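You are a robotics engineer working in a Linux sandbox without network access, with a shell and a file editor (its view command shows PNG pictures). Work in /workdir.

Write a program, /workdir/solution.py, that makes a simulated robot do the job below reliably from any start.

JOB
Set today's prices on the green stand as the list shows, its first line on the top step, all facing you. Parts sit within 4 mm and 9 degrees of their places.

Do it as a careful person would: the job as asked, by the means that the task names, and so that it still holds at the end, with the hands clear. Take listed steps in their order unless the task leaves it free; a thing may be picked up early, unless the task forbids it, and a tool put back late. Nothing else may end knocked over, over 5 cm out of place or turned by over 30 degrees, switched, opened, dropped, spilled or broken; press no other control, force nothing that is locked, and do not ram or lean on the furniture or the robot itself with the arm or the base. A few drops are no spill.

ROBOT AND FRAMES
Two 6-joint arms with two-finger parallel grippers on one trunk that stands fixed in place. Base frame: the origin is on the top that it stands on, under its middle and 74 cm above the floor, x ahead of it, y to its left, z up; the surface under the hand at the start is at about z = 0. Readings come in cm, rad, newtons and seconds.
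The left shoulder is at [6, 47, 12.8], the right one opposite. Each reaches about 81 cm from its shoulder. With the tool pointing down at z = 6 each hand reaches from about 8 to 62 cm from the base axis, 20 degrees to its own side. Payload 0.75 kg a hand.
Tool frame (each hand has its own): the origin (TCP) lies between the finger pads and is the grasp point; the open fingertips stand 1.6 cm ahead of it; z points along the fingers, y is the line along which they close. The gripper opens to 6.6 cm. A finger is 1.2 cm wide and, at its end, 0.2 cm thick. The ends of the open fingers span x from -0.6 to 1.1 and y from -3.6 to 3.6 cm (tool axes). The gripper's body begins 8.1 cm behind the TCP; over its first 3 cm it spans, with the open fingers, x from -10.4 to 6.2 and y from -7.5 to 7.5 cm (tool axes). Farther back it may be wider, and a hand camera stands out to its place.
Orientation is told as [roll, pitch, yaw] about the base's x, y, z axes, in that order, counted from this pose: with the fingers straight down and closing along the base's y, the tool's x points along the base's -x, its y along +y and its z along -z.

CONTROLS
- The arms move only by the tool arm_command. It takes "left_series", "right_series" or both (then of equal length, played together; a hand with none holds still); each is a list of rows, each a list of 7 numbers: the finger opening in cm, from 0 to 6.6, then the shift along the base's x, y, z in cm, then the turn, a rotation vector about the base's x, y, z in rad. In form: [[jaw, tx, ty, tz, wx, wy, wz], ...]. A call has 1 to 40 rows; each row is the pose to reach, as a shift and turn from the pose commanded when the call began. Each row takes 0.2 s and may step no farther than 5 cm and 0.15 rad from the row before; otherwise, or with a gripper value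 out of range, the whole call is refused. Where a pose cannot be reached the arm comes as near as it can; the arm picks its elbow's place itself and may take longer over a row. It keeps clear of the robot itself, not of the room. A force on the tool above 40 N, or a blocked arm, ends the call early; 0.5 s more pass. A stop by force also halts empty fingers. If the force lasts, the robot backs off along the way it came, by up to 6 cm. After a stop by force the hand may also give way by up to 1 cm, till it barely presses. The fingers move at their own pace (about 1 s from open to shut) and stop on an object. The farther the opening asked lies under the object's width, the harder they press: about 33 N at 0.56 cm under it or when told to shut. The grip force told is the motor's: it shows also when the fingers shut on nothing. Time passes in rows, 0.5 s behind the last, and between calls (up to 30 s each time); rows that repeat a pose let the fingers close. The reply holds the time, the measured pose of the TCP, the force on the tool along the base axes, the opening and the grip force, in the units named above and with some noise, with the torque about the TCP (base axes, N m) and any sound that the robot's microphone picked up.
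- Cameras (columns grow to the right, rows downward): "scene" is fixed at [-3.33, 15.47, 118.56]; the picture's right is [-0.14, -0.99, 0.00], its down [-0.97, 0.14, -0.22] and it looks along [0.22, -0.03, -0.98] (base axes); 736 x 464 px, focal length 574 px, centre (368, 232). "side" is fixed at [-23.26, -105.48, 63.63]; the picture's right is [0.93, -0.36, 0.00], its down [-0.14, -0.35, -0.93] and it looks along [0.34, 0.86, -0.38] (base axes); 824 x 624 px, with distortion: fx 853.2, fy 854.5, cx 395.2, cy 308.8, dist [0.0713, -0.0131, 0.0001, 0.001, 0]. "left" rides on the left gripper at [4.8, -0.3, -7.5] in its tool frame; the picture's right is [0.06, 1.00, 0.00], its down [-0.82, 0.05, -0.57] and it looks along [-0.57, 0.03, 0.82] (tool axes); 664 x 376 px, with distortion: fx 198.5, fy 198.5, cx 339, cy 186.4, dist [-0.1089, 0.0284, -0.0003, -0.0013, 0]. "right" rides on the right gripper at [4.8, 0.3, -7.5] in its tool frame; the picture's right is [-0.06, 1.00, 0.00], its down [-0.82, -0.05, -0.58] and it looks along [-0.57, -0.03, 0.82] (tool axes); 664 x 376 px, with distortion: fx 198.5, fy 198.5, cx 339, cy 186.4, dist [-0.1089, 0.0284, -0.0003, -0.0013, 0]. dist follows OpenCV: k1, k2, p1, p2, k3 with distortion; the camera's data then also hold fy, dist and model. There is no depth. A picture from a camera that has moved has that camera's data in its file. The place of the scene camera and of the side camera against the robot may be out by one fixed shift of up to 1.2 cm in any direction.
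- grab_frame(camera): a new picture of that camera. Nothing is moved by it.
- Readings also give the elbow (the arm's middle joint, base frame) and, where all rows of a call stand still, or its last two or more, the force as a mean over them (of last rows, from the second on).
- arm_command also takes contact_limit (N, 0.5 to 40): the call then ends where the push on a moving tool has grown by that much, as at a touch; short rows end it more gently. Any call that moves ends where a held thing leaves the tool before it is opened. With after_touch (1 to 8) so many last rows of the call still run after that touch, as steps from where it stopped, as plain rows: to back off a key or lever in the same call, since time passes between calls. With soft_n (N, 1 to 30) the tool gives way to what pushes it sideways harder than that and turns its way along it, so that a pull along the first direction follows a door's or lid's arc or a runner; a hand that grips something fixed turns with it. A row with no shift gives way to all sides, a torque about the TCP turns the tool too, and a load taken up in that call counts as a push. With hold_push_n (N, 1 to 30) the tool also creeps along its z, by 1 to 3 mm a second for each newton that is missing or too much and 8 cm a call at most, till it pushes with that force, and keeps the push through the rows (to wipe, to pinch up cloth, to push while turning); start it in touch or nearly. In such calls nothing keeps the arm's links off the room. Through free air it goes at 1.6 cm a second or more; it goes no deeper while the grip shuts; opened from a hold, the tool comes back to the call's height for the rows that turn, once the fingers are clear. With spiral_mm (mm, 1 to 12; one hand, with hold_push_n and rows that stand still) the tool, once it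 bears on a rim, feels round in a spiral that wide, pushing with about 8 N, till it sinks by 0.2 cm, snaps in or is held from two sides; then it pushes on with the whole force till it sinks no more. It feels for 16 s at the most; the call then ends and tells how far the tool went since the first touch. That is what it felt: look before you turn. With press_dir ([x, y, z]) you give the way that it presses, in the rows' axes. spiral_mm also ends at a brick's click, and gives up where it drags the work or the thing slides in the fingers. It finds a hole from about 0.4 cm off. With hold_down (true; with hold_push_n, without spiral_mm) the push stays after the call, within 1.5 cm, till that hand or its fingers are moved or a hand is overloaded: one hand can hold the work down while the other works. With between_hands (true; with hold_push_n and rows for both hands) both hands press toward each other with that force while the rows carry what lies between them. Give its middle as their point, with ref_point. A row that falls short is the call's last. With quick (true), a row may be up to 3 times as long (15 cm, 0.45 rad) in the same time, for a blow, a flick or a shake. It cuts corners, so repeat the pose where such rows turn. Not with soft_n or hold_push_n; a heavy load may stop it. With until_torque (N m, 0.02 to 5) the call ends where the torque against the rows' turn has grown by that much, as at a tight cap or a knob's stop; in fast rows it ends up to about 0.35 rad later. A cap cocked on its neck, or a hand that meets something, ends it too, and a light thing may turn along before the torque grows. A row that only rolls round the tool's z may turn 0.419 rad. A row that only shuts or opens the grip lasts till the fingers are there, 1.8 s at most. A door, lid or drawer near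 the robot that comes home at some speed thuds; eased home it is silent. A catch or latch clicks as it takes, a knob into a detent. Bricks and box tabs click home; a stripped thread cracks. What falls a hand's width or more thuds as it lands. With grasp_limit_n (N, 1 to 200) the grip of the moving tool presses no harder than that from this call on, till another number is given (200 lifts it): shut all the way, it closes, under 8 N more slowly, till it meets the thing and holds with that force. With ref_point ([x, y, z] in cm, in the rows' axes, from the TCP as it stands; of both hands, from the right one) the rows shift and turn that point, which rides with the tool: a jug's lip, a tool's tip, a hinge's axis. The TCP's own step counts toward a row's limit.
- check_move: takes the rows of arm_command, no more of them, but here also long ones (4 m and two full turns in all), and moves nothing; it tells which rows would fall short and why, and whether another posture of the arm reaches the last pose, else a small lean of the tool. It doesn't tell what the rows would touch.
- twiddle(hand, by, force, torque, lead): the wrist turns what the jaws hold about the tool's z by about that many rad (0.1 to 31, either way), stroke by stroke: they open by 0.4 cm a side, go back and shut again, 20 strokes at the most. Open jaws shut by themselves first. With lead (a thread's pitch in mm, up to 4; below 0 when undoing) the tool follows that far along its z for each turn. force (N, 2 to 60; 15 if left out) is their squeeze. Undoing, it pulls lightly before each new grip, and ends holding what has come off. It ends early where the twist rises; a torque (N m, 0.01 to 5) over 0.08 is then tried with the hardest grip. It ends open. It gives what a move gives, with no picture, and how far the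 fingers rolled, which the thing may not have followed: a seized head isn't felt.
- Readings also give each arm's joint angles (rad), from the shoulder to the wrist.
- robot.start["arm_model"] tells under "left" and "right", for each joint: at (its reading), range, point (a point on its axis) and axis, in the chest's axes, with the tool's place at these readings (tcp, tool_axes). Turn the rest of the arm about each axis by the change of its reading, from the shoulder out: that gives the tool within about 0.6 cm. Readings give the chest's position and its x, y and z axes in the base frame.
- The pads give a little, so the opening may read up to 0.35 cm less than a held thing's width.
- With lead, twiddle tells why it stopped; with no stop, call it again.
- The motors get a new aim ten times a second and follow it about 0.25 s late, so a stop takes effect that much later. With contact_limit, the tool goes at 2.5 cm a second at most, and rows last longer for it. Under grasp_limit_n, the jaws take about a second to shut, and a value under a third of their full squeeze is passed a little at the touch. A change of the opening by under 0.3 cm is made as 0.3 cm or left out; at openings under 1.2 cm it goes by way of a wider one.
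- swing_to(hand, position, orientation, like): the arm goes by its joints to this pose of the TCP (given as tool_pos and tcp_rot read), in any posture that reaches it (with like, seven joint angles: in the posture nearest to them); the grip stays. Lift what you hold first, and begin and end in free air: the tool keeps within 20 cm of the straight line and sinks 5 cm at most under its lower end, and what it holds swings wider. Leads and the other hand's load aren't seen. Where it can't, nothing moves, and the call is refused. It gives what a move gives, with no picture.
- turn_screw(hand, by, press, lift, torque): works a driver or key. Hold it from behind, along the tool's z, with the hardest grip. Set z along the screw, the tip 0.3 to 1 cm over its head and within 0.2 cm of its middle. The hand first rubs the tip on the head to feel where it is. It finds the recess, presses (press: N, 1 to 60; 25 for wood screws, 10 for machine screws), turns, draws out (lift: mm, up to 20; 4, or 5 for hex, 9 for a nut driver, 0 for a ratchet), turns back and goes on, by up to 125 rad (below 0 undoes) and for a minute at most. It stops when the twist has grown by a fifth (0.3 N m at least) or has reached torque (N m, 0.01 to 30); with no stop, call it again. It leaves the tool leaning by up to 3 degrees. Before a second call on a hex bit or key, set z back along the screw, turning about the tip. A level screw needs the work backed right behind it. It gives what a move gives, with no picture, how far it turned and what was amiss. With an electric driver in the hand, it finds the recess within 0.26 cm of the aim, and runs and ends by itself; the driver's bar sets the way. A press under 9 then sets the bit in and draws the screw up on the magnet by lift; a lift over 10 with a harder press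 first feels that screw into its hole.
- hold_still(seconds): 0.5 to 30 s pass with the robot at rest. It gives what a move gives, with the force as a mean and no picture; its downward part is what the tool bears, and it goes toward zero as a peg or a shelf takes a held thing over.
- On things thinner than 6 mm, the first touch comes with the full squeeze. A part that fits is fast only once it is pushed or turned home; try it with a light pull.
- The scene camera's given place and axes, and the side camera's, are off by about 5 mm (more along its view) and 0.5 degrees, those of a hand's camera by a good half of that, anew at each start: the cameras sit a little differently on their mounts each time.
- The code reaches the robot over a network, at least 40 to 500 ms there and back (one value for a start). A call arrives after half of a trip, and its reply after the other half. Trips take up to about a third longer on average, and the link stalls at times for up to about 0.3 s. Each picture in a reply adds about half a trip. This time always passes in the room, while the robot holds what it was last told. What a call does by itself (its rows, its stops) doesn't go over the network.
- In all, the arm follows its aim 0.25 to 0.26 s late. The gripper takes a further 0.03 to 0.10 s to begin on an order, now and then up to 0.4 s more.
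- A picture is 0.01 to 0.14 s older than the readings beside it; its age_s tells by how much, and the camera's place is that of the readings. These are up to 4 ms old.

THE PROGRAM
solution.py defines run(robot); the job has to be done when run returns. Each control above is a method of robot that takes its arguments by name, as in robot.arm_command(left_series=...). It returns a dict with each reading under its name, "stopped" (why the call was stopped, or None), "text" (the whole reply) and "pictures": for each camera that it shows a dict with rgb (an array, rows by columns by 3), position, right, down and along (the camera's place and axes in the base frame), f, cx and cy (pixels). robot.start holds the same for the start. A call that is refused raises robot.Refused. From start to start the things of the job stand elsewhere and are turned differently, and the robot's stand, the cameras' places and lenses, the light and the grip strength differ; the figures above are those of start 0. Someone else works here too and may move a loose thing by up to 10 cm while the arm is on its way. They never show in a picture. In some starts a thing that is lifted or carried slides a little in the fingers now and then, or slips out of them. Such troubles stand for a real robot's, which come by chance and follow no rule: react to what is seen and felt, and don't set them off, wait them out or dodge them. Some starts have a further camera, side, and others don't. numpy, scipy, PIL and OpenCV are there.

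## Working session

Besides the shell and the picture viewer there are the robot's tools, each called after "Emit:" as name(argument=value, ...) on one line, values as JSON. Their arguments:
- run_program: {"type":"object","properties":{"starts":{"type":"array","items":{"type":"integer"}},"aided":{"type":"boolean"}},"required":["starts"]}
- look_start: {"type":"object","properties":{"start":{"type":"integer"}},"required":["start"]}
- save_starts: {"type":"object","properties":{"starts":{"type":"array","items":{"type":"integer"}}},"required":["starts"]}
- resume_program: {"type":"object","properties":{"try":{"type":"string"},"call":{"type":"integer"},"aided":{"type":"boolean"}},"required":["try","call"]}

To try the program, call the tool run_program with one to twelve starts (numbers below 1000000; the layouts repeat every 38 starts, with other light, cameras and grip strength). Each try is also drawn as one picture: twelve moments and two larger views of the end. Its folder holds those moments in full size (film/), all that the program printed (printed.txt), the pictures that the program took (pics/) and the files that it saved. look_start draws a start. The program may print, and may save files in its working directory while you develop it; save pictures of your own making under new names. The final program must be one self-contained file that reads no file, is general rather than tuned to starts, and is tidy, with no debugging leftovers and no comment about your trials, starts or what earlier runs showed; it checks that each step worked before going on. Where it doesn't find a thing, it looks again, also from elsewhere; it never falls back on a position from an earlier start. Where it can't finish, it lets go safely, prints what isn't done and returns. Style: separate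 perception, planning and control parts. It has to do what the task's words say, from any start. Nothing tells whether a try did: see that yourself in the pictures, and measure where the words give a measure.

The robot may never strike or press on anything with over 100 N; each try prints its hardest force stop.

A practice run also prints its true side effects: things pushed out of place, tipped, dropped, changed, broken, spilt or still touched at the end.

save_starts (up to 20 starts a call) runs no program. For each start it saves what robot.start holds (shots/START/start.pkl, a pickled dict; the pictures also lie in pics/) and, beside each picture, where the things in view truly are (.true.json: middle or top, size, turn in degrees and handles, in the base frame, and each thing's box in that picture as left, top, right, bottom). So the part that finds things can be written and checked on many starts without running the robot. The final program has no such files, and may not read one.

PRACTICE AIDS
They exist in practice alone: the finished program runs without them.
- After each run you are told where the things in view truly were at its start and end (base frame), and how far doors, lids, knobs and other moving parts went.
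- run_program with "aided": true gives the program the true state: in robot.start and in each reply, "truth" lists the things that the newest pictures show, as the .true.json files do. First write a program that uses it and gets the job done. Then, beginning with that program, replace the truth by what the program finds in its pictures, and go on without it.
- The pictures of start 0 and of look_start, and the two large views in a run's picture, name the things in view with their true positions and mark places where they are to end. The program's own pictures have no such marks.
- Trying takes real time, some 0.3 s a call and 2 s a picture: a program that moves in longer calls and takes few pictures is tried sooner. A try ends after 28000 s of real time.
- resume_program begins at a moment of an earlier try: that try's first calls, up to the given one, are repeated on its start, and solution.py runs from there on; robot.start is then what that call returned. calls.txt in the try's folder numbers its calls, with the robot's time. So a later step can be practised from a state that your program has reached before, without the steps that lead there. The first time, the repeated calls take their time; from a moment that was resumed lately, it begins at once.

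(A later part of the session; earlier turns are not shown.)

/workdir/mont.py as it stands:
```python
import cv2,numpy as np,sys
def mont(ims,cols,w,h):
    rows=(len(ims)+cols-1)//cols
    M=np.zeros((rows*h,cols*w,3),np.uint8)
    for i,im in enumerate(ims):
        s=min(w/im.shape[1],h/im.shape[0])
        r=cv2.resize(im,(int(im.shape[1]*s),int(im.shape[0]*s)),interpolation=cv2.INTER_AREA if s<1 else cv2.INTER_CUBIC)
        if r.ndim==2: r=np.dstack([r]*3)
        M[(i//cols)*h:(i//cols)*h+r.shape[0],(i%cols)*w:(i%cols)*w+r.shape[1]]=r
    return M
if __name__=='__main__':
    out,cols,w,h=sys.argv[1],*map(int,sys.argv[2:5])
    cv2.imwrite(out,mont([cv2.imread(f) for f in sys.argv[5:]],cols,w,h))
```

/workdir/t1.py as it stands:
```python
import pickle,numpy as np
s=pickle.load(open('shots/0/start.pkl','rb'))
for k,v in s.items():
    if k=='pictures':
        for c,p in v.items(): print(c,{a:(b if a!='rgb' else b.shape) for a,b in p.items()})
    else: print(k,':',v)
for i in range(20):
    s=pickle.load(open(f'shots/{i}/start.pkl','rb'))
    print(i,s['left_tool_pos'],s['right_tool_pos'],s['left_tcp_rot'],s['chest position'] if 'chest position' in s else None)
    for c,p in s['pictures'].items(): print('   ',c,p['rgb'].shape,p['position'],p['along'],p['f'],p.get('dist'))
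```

View /workdir/v/a.png

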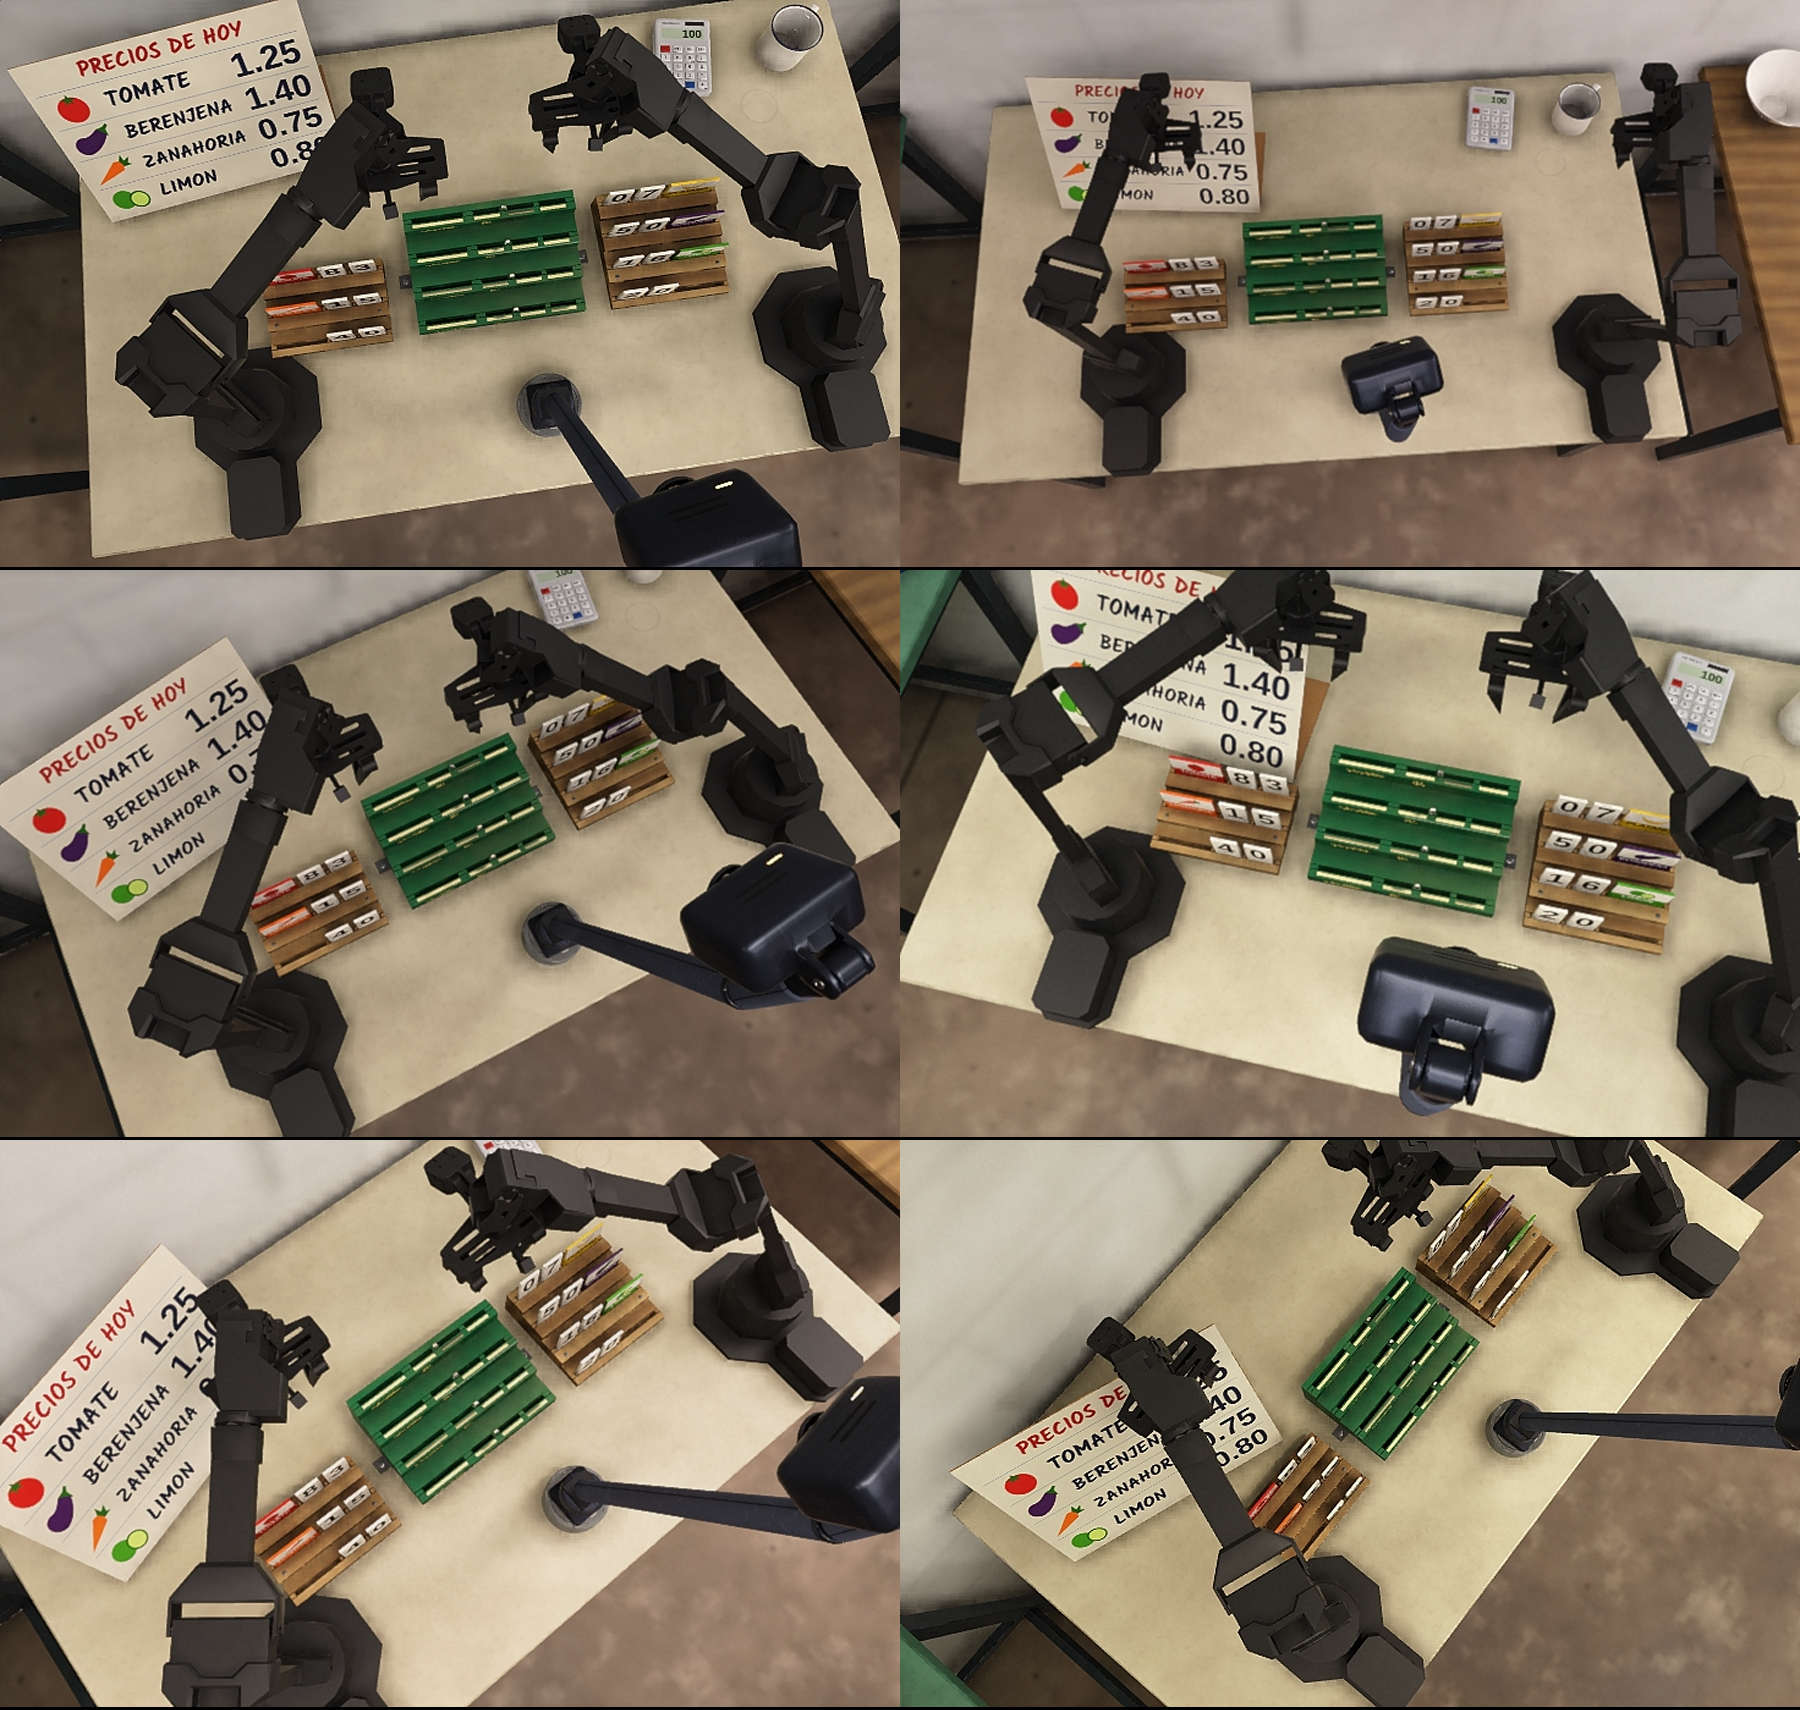

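View /workdir/v/b.png

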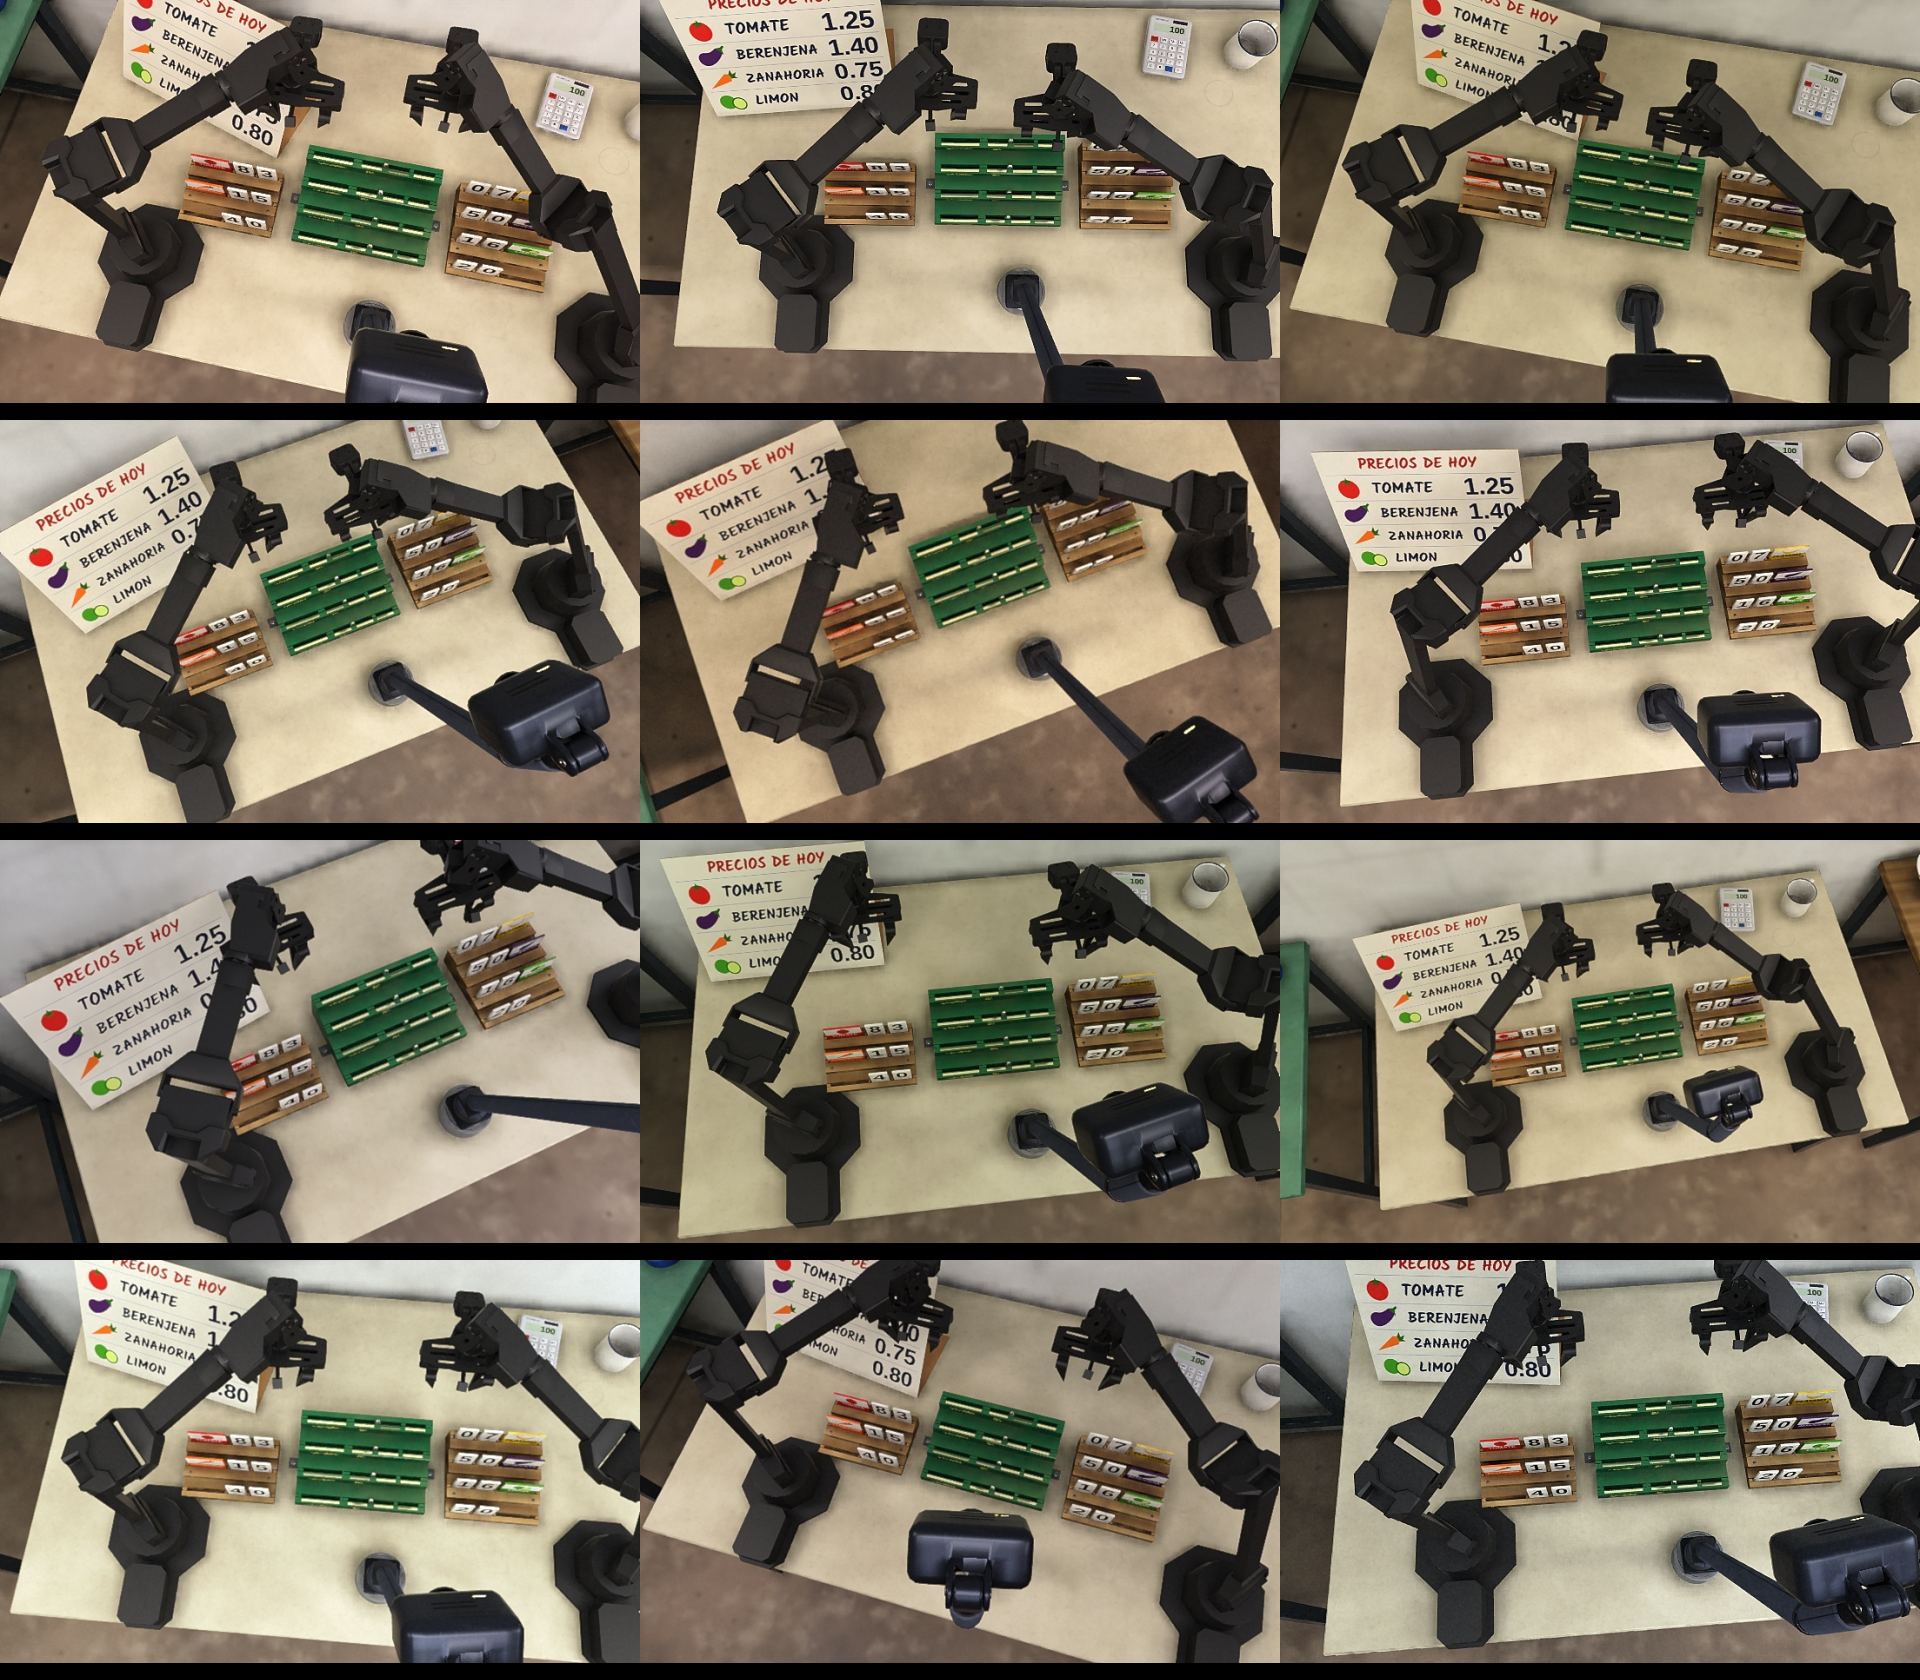

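```bash
cd /workdir; cat > t2.py <<'E'
import json,glob
for i in range(20):
    T={}
    for f in glob.glob(f'shots/{i}/pics/*.true.json'):
        j=json.load(open(f))
        for t in j['things']: T[(t['name'],tuple(t['centre']))]=t
        ks=set(j.keys())
    names=sorted(set(k[0] for k in T))
    g=lambda n:[(t['centre'],t['yaw']) for k,t in T.items() if k[0]==n]
    print(i,len(T),g('tomato card'),g('number four tile'),g('number two tile'),g('aubergine card'))
print(names,ks)
E
python3 t2.py
python3 - <<'E'
import cv2
from mont import mont
ims=[]
for i in [1,2,3,4,11,18]:
    ims.append(cv2.imread(f'shots/{i}/pics/000_side.png'))
cv2.imwrite('v/a.png',mont(ims,2,824,624))
E
```

```text
0 16 [([26.2, 38.5, 5.7], -90.0)] [([15.8, 31.5, 3.3], -90.0)] [([15.8, -16.5, 3.3], -90.0)] [([26.2, -28.5, 5.7], -90.0)]
1 16 [([26.2, 43.5, 5.7], -90.0)] [([15.8, 36.5, 3.3], -90.0)] [([15.8, -11.5, 3.3], -90.0)] [([26.2, -23.5, 5.7], -90.0)]
2 16 [([26.2, 38.5, 5.7], -90.0)] [([15.8, 31.5, 3.3], -90.0)] [([15.8, -16.5, 3.3], -90.0)] [([26.2, -28.5, 5.7], -90.0)]
3 16 [([26.2, 38.5, 5.7], -90.0)] [([15.8, 31.5, 3.3], -90.0)] [([15.8, -16.5, 3.3], -90.0)] [([26.2, -28.5, 5.7], -90.0)]
4 16 [([26.2, 38.5, 5.7], -90.0)] [([15.8, 31.5, 3.3], -90.0)] [([15.8, -16.5, 3.3], -90.0)] [([26.2, -28.5, 5.7], -90.0)]
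5 16 [([26.2, 38.5, 5.7], -90.0)] [([15.8, 31.5, 3.3], -90.0)] [([15.8, -16.5, 3.3], -90.0)] [([26.2, -28.5, 5.7], -90.0)]
6 16 [([26.2, 38.5, 5.7], -90.0)] [([15.8, 31.5, 3.3], -90.0)] [([15.8, -16.5, 3.3], -90.0)] [([26.2, -28.5, 5.7], -90.0)]
7 16 [([26.2, 38.5, 5.7], -90.0)] [([15.8, 31.5, 3.3], -90.0)] [([15.8, -16.5, 3.3], -90.0)] [([26.2, -28.5, 5.7], -90.0)]
8 16 [([26.2, 38.5, 5.7], -90.0)] [([15.8, 31.5, 3.3], -90.0)] [([15.8, -16.5, 3.3], -90.0)] [([26.2, -28.5, 5.7], -90.0)]
9 16 [([26.2, 38.5, 5.7], -90.0)] [([15.8, 31.5, 3.3], -90.0)] [([15.8, -16.5, 3.3], -90.0)] [([26.2, -28.5, 5.7], -90.0)]
10 16 [([26.2, 38.5, 5.7], -90.0)] [([15.8, 31.5, 3.3], -90.0)] [([15.8, -16.5, 3.3], -90.0)] [([26.2, -28.5, 5.7], -90.0)]
11 16 [([26.2, 33.5, 5.7], -90.0)] [([15.8, 26.5, 3.3], -90.0)] [([15.8, -21.5, 3.3], -90.0)] [([26.2, -33.5, 5.7], -90.0)]
12 16 [([26.2, 38.5, 5.7], -90.0)] [([15.8, 31.5, 3.3], -90.0)] [([15.8, -16.5, 3.3], -90.0)] [([26.2, -28.5, 5.7], -90.0)]
13 16 [([26.2, 38.5, 5.7], -90.0)] [([15.8, 31.5, 3.3], -90.0)] [([15.8, -16.5, 3.3], -90.0)] [([26.2, -28.5, 5.7], -90.0)]
14 16 [([26.2, 38.5, 5.7], -90.0)] [([15.8, 31.5, 3.3], -90.0)] [([15.8, -16.5, 3.3], -90.0)] [([26.2, -28.5, 5.7], -90.0)]
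15 16 [([26.2, 38.5, 5.7], -90.0)] [([15.8, 31.5, 3.3], -90.0)] [([15.8, -16.5, 3.3], -90.0)] [([26.2, -28.5, 5.7], -90.0)]
16 16 [([26.2, 38.5, 5.7], -90.0)] [([15.8, 31.5, 3.3], -90.0)] [([15.8, -16.5, 3.3], -90.0)] [([26.2, -28.5, 5.7], -90.0)]
17 16 [([26.2, 38.5, 5.7], -90.0)] [([15.8, 31.5, 3.3], -90.0)] [([15.8, -16.5, 3.3], -90.0)] [([26.2, -28.5, 5.7], -90.0)]
18 16 [([26.2, 38.5, 5.7], -90.0)] [([15.8, 31.5, 3.3], -90.0)] [([15.8, -16.5, 3.3], -90.0)] [([26.2, -28.5, 5.7], -90.0)]
19 16 [([26.2, 38.5, 5.7], -90.0)] [([15.8, 31.5, 3.3], -90.0)] [([15.8, -16.5, 3.3], -90.0)] [([26.2, -28.5, 5.7], -90.0)]
['aubergine card', 'carrot card', 'lime card', 'number eight tile', 'number five tile', 'number four tile', 'number one tile', 'number seven tile', 'number two tile', 'number zero tile', 'tomato card'] {'things', 'time_s'}
```

View /workdir/v/a.png

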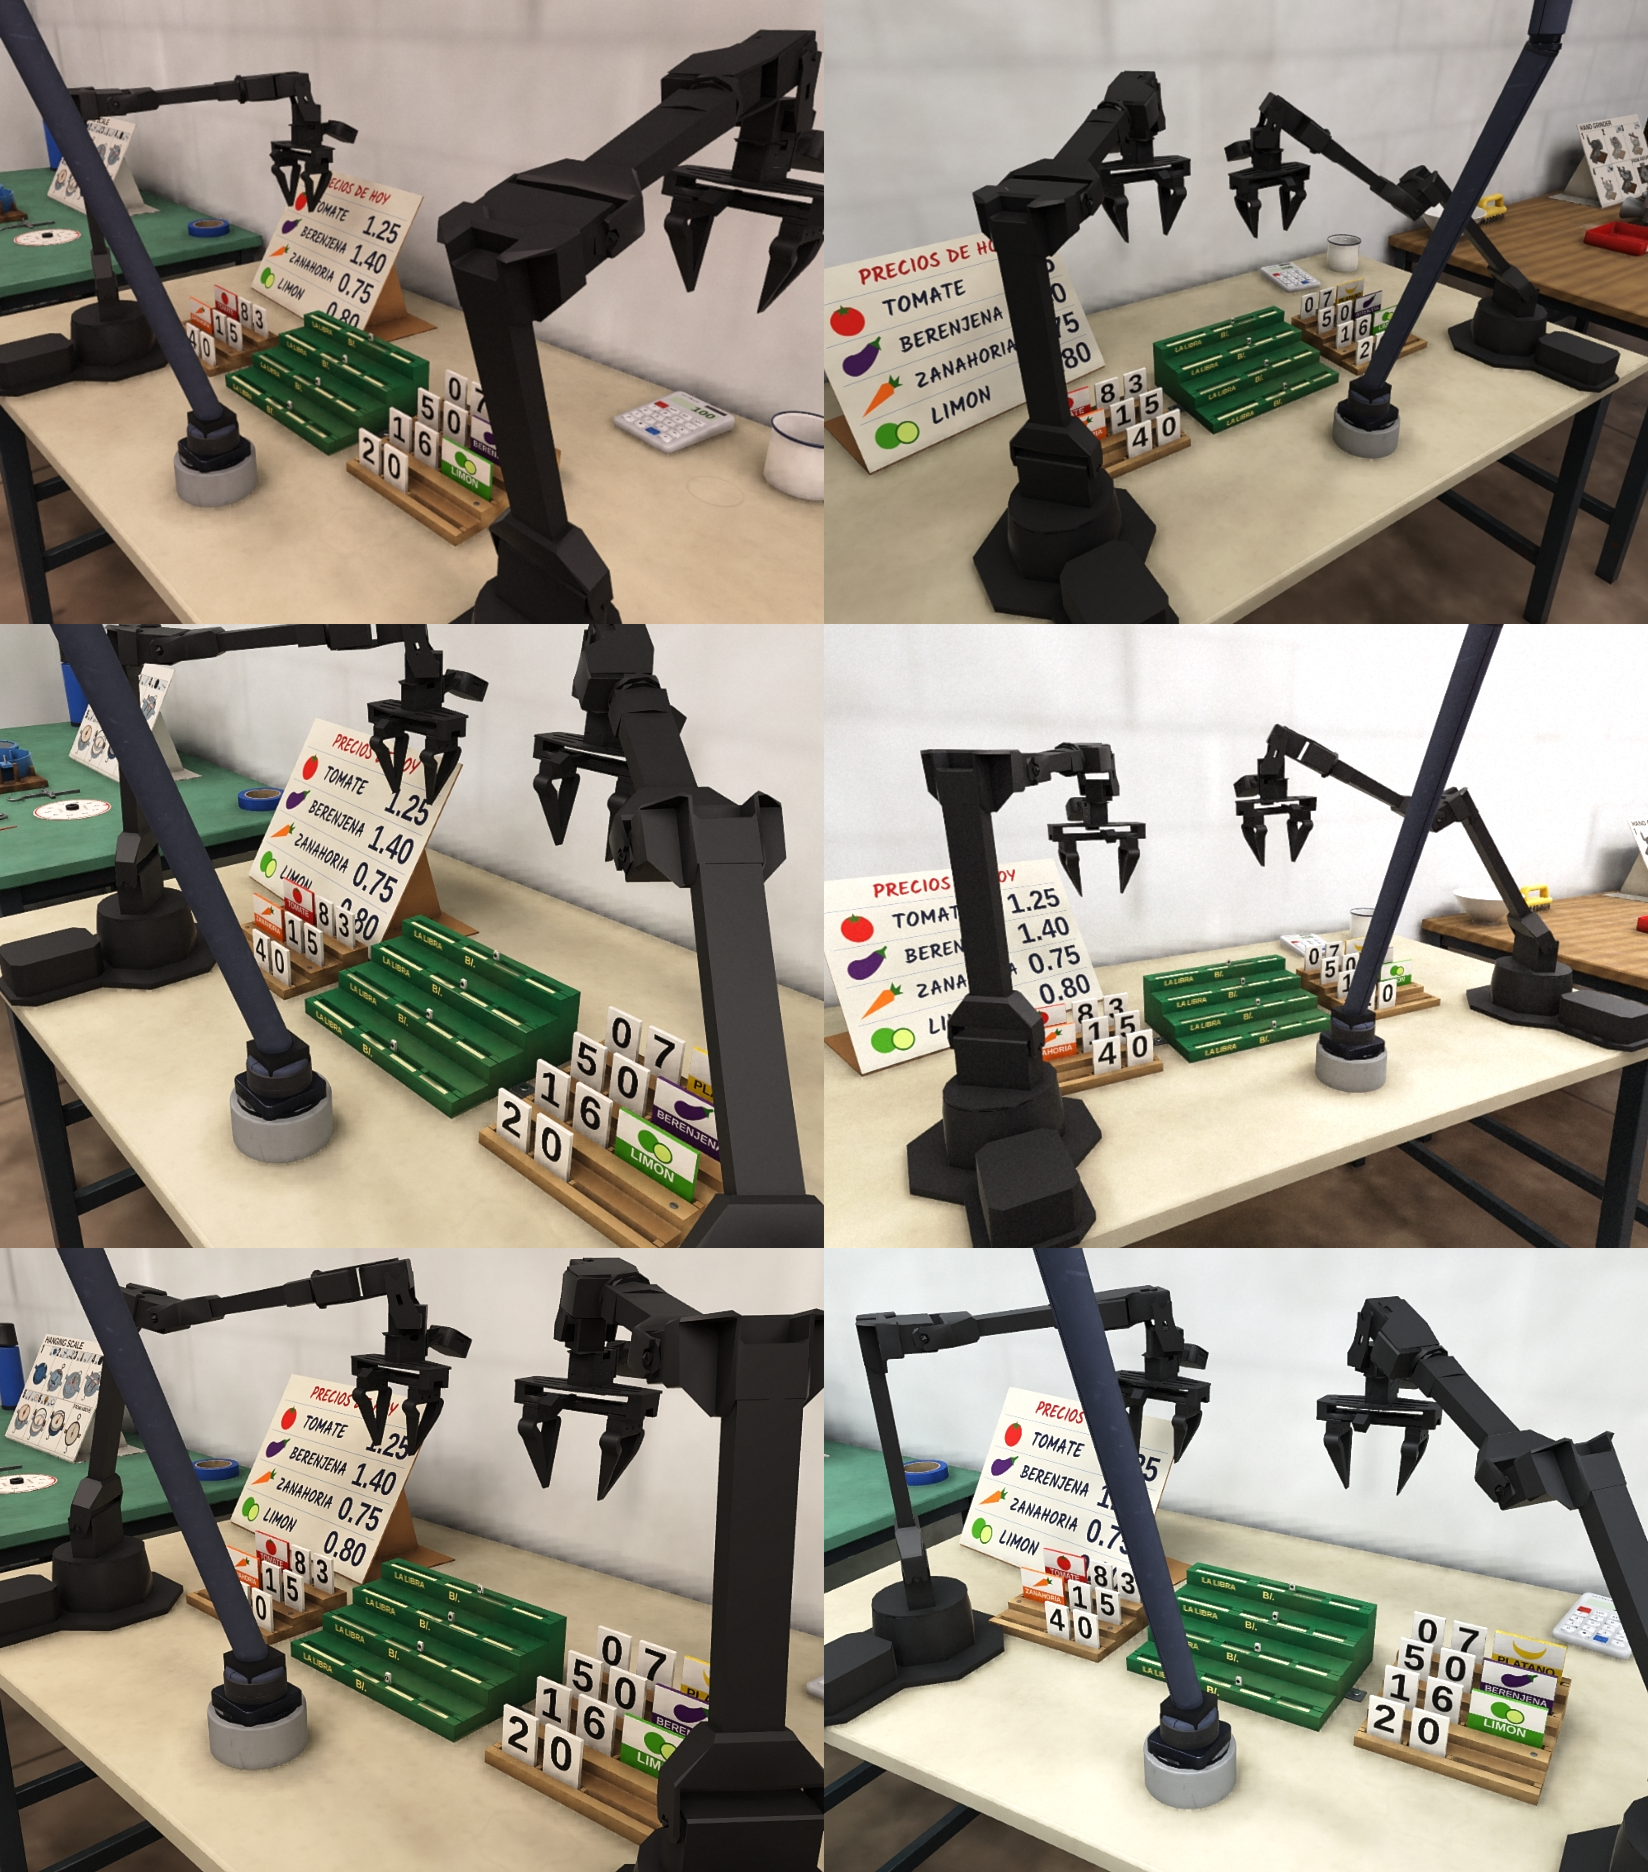

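Emit:
save_starts(starts=[20,21,22,23,24,25,26,27,28,29,30,31,32,33,34,35,36,37,38,41])

```text
shots/20: start.pkl, pics/000_scene.true.json, pics/000_right.true.json, pics/000_left.true.json, pics/000_side.true.json
shots/21: start.pkl, pics/000_scene.true.json, pics/000_right.true.json, pics/000_left.true.json, pics/000_side.true.json
shots/22: start.pkl, pics/000_scene.true.json, pics/000_right.true.json, pics/000_left.true.json, pics/000_side.true.json
shots/23: start.pkl, pics/000_scene.true.json, pics/000_right.true.json, pics/000_left.true.json, pics/000_side.true.json
shots/24: start.pkl, pics/000_scene.true.json, pics/000_right.true.json, pics/000_left.true.json, pics/000_side.true.json
shots/25: start.pkl, pics/000_scene.true.json, pics/000_right.true.json, pics/000_left.true.json, pics/000_side.true.json
shots/26: start.pkl, pics/000_scene.true.json, pics/000_right.true.json, pics/000_left.true.json, pics/000_side.true.json
shots/27: start.pkl, pics/000_scene.true.json, pics/000_right.true.json, pics/000_left.true.json, pics/000_side.true.json
shots/28: start.pkl, pics/000_scene.true.json, pics/000_right.true.json, pics/000_left.true.json, pics/000_side.true.json
shots/29: start.pkl, pics/000_scene.true.json, pics/000_right.true.json, pics/000_left.true.json, pics/000_side.true.json
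shots/30: start.pkl, pics/000_scene.true.json, pics/000_right.true.json, pics/000_left.true.json, pics/000_side.true.json
shots/31: start.pkl, pics/000_scene.true.json, pics/000_right.true.json, pics/000_left.true.json, pics/000_side.true.json
shots/32: start.pkl, pics/000_scene.true.json, pics/000_right.true.json, pics/000_left.true.json, pics/000_side.true.json
shots/33: start.pkl, pics/000_scene.true.json, pics/000_right.true.json, pics/000_left.true.json, pics/000_side.true.json
shots/34: start.pkl, pics/000_scene.true.json, pics/000_right.true.json, pics/000_left.true.json, pics/000_side.true.json
shots/35: start.pkl, pics/000_scene.true.json, pics/000_right.true.json, pics/000_left.true.json, pics/000_side.true.json
shots/36: start.pkl, pics/000_scene.true.json, pics/000_right.true.json, pics/000_left.true.json, pics/000_side.true.json
shots/37: start.pkl, pics/000_scene.true.json, pics/000_right.true.json, pics/000_left.true.json, pics/000_side.true.json
shots/38: start.pkl, pics/000_scene.true.json, pics/000_right.true.json, pics/000_left.true.json, pics/000_side.true.json
shots/41: start.pkl, pics/000_scene.true.json, pics/000_right.true.json, pics/000_left.true.json, pics/000_side.true.json
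```

```bash
cd /workdir; sed -i 's/range(20)/list(range(20,39))+[41]/' t2.py t1.py; python3 t2.py; python3 t1.py | tail -n +52 | grep -v -E '^ +(left|right)' | cut -c1-110
python3 mont.py v/b.png 4 500 320 shots/{20,21,22,23,24,25,26,27,28,29,30,31,32,33,34,35,36,37,38,41}/pics/000_scene.png
python3 - <<'E'
import cv2
im=cv2.imread('shots/3/pics/000_side.png')[270:624,280:760]
cv2.imwrite('v/a.png',cv2.resize(im,None,fx=3.5,fy=3.5,interpolation=cv2.INTER_CUBIC))
E
```

```text
20 16 [([26.2, 38.5, 5.7], -90.0)] [([15.8, 31.5, 3.3], -90.0)] [([15.8, -16.5, 3.3], -90.0)] [([26.2, -28.5, 5.7], -90.0)]
21 16 [([26.2, 38.5, 5.7], -90.0)] [([15.8, 31.5, 3.3], -90.0)] [([15.8, -16.5, 3.3], -90.0)] [([26.2, -28.5, 5.7], -90.0)]
22 16 [([26.2, 38.5, 5.7], -90.0)] [([15.8, 31.5, 3.3], -90.0)] [([15.8, -16.5, 3.3], -90.0)] [([26.2, -28.5, 5.7], -90.0)]
23 16 [([26.2, 43.5, 5.7], -90.0)] [([15.8, 36.5, 3.3], -90.0)] [([15.8, -11.5, 3.3], -90.0)] [([26.2, -23.5, 5.7], -90.0)]
24 16 [([26.2, 38.5, 5.7], -90.0)] [([15.8, 31.5, 3.3], -90.0)] [([15.8, -16.5, 3.3], -90.0)] [([26.2, -28.5, 5.7], -90.0)]
25 16 [([26.2, 38.5, 5.7], -90.0)] [([15.8, 31.5, 3.3], -90.0)] [([15.8, -16.5, 3.3], -90.0)] [([26.2, -28.5, 5.7], -90.0)]
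26 16 [([26.2, 33.5, 5.7], -90.0)] [([15.8, 26.5, 3.3], -90.0)] [([15.8, -21.5, 3.3], -90.0)] [([26.2, -33.5, 5.7], -90.0)]
27 16 [([26.2, 38.5, 5.7], -90.0)] [([15.8, 31.5, 3.3], -90.0)] [([15.8, -16.5, 3.3], -90.0)] [([26.2, -28.5, 5.7], -90.0)]
28 16 [([26.2, 38.5, 5.7], -90.0)] [([15.8, 31.5, 3.3], -90.0)] [([15.8, -16.5, 3.3], -90.0)] [([26.2, -28.5, 5.7], -90.0)]
29 16 [([26.2, 43.5, 5.7], -90.0)] [([15.8, 36.5, 3.3], -90.0)] [([15.8, -11.5, 3.3], -90.0)] [([26.2, -23.5, 5.7], -90.0)]
30 16 [([26.2, 38.5, 5.7], -90.0)] [([15.8, 31.5, 3.3], -90.0)] [([15.8, -16.5, 3.3], -90.0)] [([26.2, -28.5, 5.7], -90.0)]
31 16 [([26.2, 28.5, 5.7], -90.0)] [([15.8, 21.5, 3.3], -90.0)] [([15.8, -26.5, 3.3], -90.0)] [([26.2, -38.5, 5.7], -90.0)]
32 16 [([26.2, 38.5, 5.7], -90.0)] [([15.8, 31.5, 3.3], -90.0)] [([15.8, -16.5, 3.3], -90.0)] [([26.2, -28.5, 5.7], -90.0)]
33 16 [([26.2, 38.5, 5.7], -90.0)] [([15.8, 31.5, 3.3], -90.0)] [([15.8, -16.5, 3.3], -90.0)] [([26.2, -28.5, 5.7], -90.0)]
34 16 [([26.2, 38.5, 5.7], -90.0)] [([15.8, 31.5, 3.3], -90.0)] [([15.8, -16.5, 3.3], -90.0)] [([26.2, -28.5, 5.7], -90.0)]
35 16 [([26.2, 38.5, 5.7], -90.0)] [([15.8, 31.5, 3.3], -90.0)] [([15.8, -16.5, 3.3], -90.0)] [([26.2, -28.5, 5.7], -90.0)]
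36 16 [([26.2, 43.5, 5.7], -90.0)] [([15.8, 36.5, 3.3], -90.0)] [([15.8, -11.5, 3.3], -90.0)] [([26.2, -23.5, 5.7], -90.0)]
37 16 [([26.2, 38.5, 5.7], -90.0)] [([15.8, 31.5, 3.3], -90.0)] [([15.8, -16.5, 3.3], -90.0)] [([26.2, -28.5, 5.7], -90.0)]
38 16 [([26.2, 38.5, 5.7], -90.0)] [([15.8, 31.5, 3.3], -90.0)] [([15.8, -16.5, 3.3], -90.0)] [([26.2, -28.5, 5.7], -90.0)]
41 16 [([26.2, 38.5, 5.7], -90.0)] [([15.8, 31.5, 3.3], -90.0)] [([15.8, -16.5, 3.3], -90.0)] [([26.2, -28.5, 5.7], -90.0)]
['aubergine card', 'carrot card', 'lime card', 'number eight tile', 'number five tile', 'number four tile', 'number one tile', 'number seven tile', 'number two tile', 'number zero tile', 'tomato card'] {'time_s', 'things'}
    side (624, 824, 3) [ 18.35 102.48  50.96] [ 0.0549 -0.8969 -0.4388] 823.3 [ 0.0713 -0.0131  0.0001  0.001 
22 [29.92, 19.05, 25.4] [28.27, -6.74, 28.53] [0.008, 0.005, 0.0] [-0.0, 0.0, 12.8]
    scene (464, 736, 3) [-24.46  27.23 141.82] [ 0.3073 -0.1501 -0.9397] 637.4 None
    side (624, 824, 3) [  10.22 -115.57   56.21] [ 0.0145  0.9354 -0.3533] 853.2 [ 0.0713 -0.0131  0.0001  0.0
23 [29.91, 29.24, 34.9] [30.04, -46.96, 32.53] [0.006, 0.009, -0.002] [-0.0, 0.0, 12.82]
    scene (464, 736, 3) [-13.7   -2.12 158.23] [ 0.2268  0.0169 -0.9738] 637.4 None
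    side (624, 824, 3) [  7.6  110.1   37.26] [ 0.1918 -0.9474 -0.2561] 853.2 [ 0.0713 -0.0131  0.0001  0.001 
24 [30.3, 18.38, 28.9] [35.05, -5.51, 25.15] [0.009, 0.007, 0.0] [0.0, -0.01, 12.79]
    scene (464, 736, 3) [-10.95  18.44 117.89] [ 0.2763 -0.0118 -0.961 ] 637.4 None
    side (624, 824, 3) [-155.42  -98.2   112.65] [ 0.7744  0.4724 -0.4209] 853.2 [ 0.0713 -0.0131  0.0001  0.0
25 [31.55, 27.55, 28.52] [34.95, -6.04, 25.21] [0.009, 0.009, 0.0] [-0.01, -0.02, 12.82]
    scene (464, 736, 3) [-14.04  23.43 115.62] [ 0.3078 -0.0959 -0.9466] 569.0 None
    side (624, 824, 3) [  1.23 111.65  37.33] [ 0.295  -0.9249 -0.2398] 853.2 [ 0.0713 -0.0131  0.0001  0.001 
26 [32.71, 13.75, 25.29] [31.42, -16.44, 28.82] [0.011, 0.008, 0.002] [0.0, -0.02, 12.79]
    scene (464, 736, 3) [-12.26  14.72 117.12] [ 0.2827 -0.0517 -0.9578] 578.5 None
    side (624, 824, 3) [-56.01 -63.57 109.12] [ 0.55    0.4874 -0.6782] 853.2 [ 0.0713 -0.0131  0.0001  0.001 
27 [34.77, 23.38, 25.42] [34.9, -6.39, 25.58] [0.007, 0.007, 0.0] [0.0, -0.0, 12.8]
    scene (464, 736, 3) [  2.01  17.09 114.57] [ 0.1392 -0.0735 -0.9875] 572.2 None
    side (624, 824, 3) [-33.96 -67.48  38.3 ] [ 0.5828  0.7785 -0.2331] 853.2 [ 0.0713 -0.0131  0.0001  0.001 
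28 [34.68, 23.43, 25.39] [28.68, -4.21, 25.26] [0.008, 0.007, 0.0] [0.0, 0.0, 12.81]
    scene (464, 736, 3) [-33.63  10.93 146.55] [ 0.3566  0.0144 -0.9342] 637.4 None
    side (624, 824, 3) [ -48.83 -132.17   90.03] [ 0.3945  0.8132 -0.4279] 853.2 [ 0.0713 -0.0131  0.0001  0.0
29 [30.4, 28.87, 31.25] [30.0, -46.99, 32.54] [0.007, 0.007, 0.0] [-0.01, -0.01, 12.81]
    scene (464, 736, 3) [ -0.79   9.83 125.51] [ 0.1675 -0.0166 -0.9857] 546.0 None
    side (624, 824, 3) [-65.65 -55.28  40.85] [ 0.8382  0.5062 -0.2029] 664.2 [ 0.0713 -0.0131  0.0001  0.001 
30 [32.41, 26.5, 25.45] [28.75, -3.92, 25.23] [0.007, 0.009, 0.0] [0.01, 0.01, 12.79]
    scene (464, 736, 3) [ -0.29  12.53 118.  ] [ 0.1662 -0.0083 -0.9861] 637.4 None
    side (624, 824, 3) [-35.24 -65.94  49.78] [ 0.5685  0.742  -0.3554] 853.2 [ 0.0713 -0.0131  0.0001  0.001 
31 [34.18, 9.64, 25.24] [34.02, -24.38, 25.43] [0.012, 0.009, -0.001] [0.0, 0.01, 12.8]
    scene (464, 736, 3) [ -9.85  15.06 118.96] [ 0.27   -0.0815 -0.9594] 580.2 None
    side (624, 824, 3) [ 14.41 103.54  49.9 ] [ 0.1431 -0.9092 -0.391 ] 780.4 [ 0.0713 -0.0131  0.0001  0.001 
32 [31.64, 27.46, 29.47] [28.94, -2.6, 25.25] [0.007, 0.007, 0.0] [-0.01, 0.0, 12.82]
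    scene (464, 736, 3) [-32.67  39.17 144.94] [ 0.3723 -0.122  -0.92  ] 637.4 None
    side (624, 824, 3) [-56.14 -52.05  37.86] [ 0.7873  0.582  -0.2035] 811.0 [ 0.0713 -0.0131  0.0001  0.001 
33 [36.43, 25.58, 25.43] [34.91, -6.39, 25.19] [0.007, 0.009, 0.0] [-0.0, 0.01, 12.8]
    scene (464, 736, 3) [-17.72  13.54 117.2 ] [ 0.358   0.0043 -0.9337] 637.4 None
    side (624, 824, 3) [  4.35 110.86  57.99] [ 0.2571 -0.8524 -0.4552] 794.0 [ 0.0713 -0.0131  0.0001  0.001 
34 [30.31, 18.43, 28.29] [34.19, -9.39, 25.22] [0.012, 0.007, -0.002] [0.0, 0.01, 12.79]
    scene (464, 736, 3) [-34.83  27.98 141.39] [ 0.3874 -0.1277 -0.913 ] 637.4 None
    side (624, 824, 3) [47.81 97.98 42.56] [-0.2883 -0.8876 -0.3592] 709.2 [ 0.0713 -0.0131  0.0001  0.001   0
35 [39.91, 30.72, 25.35] [28.93, -2.3, 25.12] [0.007, 0.014, -0.002] [0.03, 0.02, 12.8]
    scene (464, 736, 3) [-10.35  33.17 112.11] [ 0.272  -0.1914 -0.9431] 576.2 None
    side (624, 824, 3) [ 24.2  132.97  74.04] [-0.0342 -0.8742 -0.4843] 853.2 [ 0.0713 -0.0131  0.0001  0.001 
36 [37.36, 37.11, 25.45] [30.01, -47.02, 32.56] [0.005, 0.009, -0.002] [0.0, -0.01, 12.78]
    scene (464, 736, 3) [ 17.82 -13.06 127.37] [-0.0129  0.2509 -0.9679] 473.2 None
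    side (624, 824, 3) [  9.89 107.78  65.1 ] [ 0.1946 -0.8211 -0.5366] 747.9 [ 0.0713 -0.0131  0.0001  0.001 
37 [35.12, 22.79, 25.45] [28.88, -3.06, 25.24] [0.007, 0.007, 0.0] [-0.01, 0.01, 12.79]
    scene (464, 736, 3) [-34.3   20.12 142.84] [ 0.372  -0.0694 -0.9256] 637.4 None
    side (624, 824, 3) [  8.85 105.01  49.32] [ 0.1863 -0.8921 -0.4116] 853.2 [ 0.0713 -0.0131  0.0001  0.001 
38 [30.5, 18.14, 25.37] [34.15, -9.7, 25.32] [0.009, 0.007, 0.002] [0.01, -0.02, 12.79]
    scene (464, 736, 3) [ -9.69  11.23 116.82] [ 0.2661 -0.002  -0.964 ] 601.4 None
    side (624, 824, 3) [-31.23 -67.9   44.07] [ 0.5506  0.7788 -0.3004] 853.2 [ 0.0713 -0.0131  0.0001  0.001 
41 [31.36, 27.76, 27.75] [28.85, -3.32, 25.15] [0.009, 0.009, 0.0] [0.0, 0.01, 12.79]
    scene (464, 736, 3) [ -2.95   0.87 116.49] [ 0.1722  0.098  -0.9802] 488.7 None
    side (624, 824, 3) [-32.82 -62.64  60.41] [ 0.5244  0.7085 -0.4723] 853.2 [ 0.0713 -0.0131  0.0001  0.001 
```

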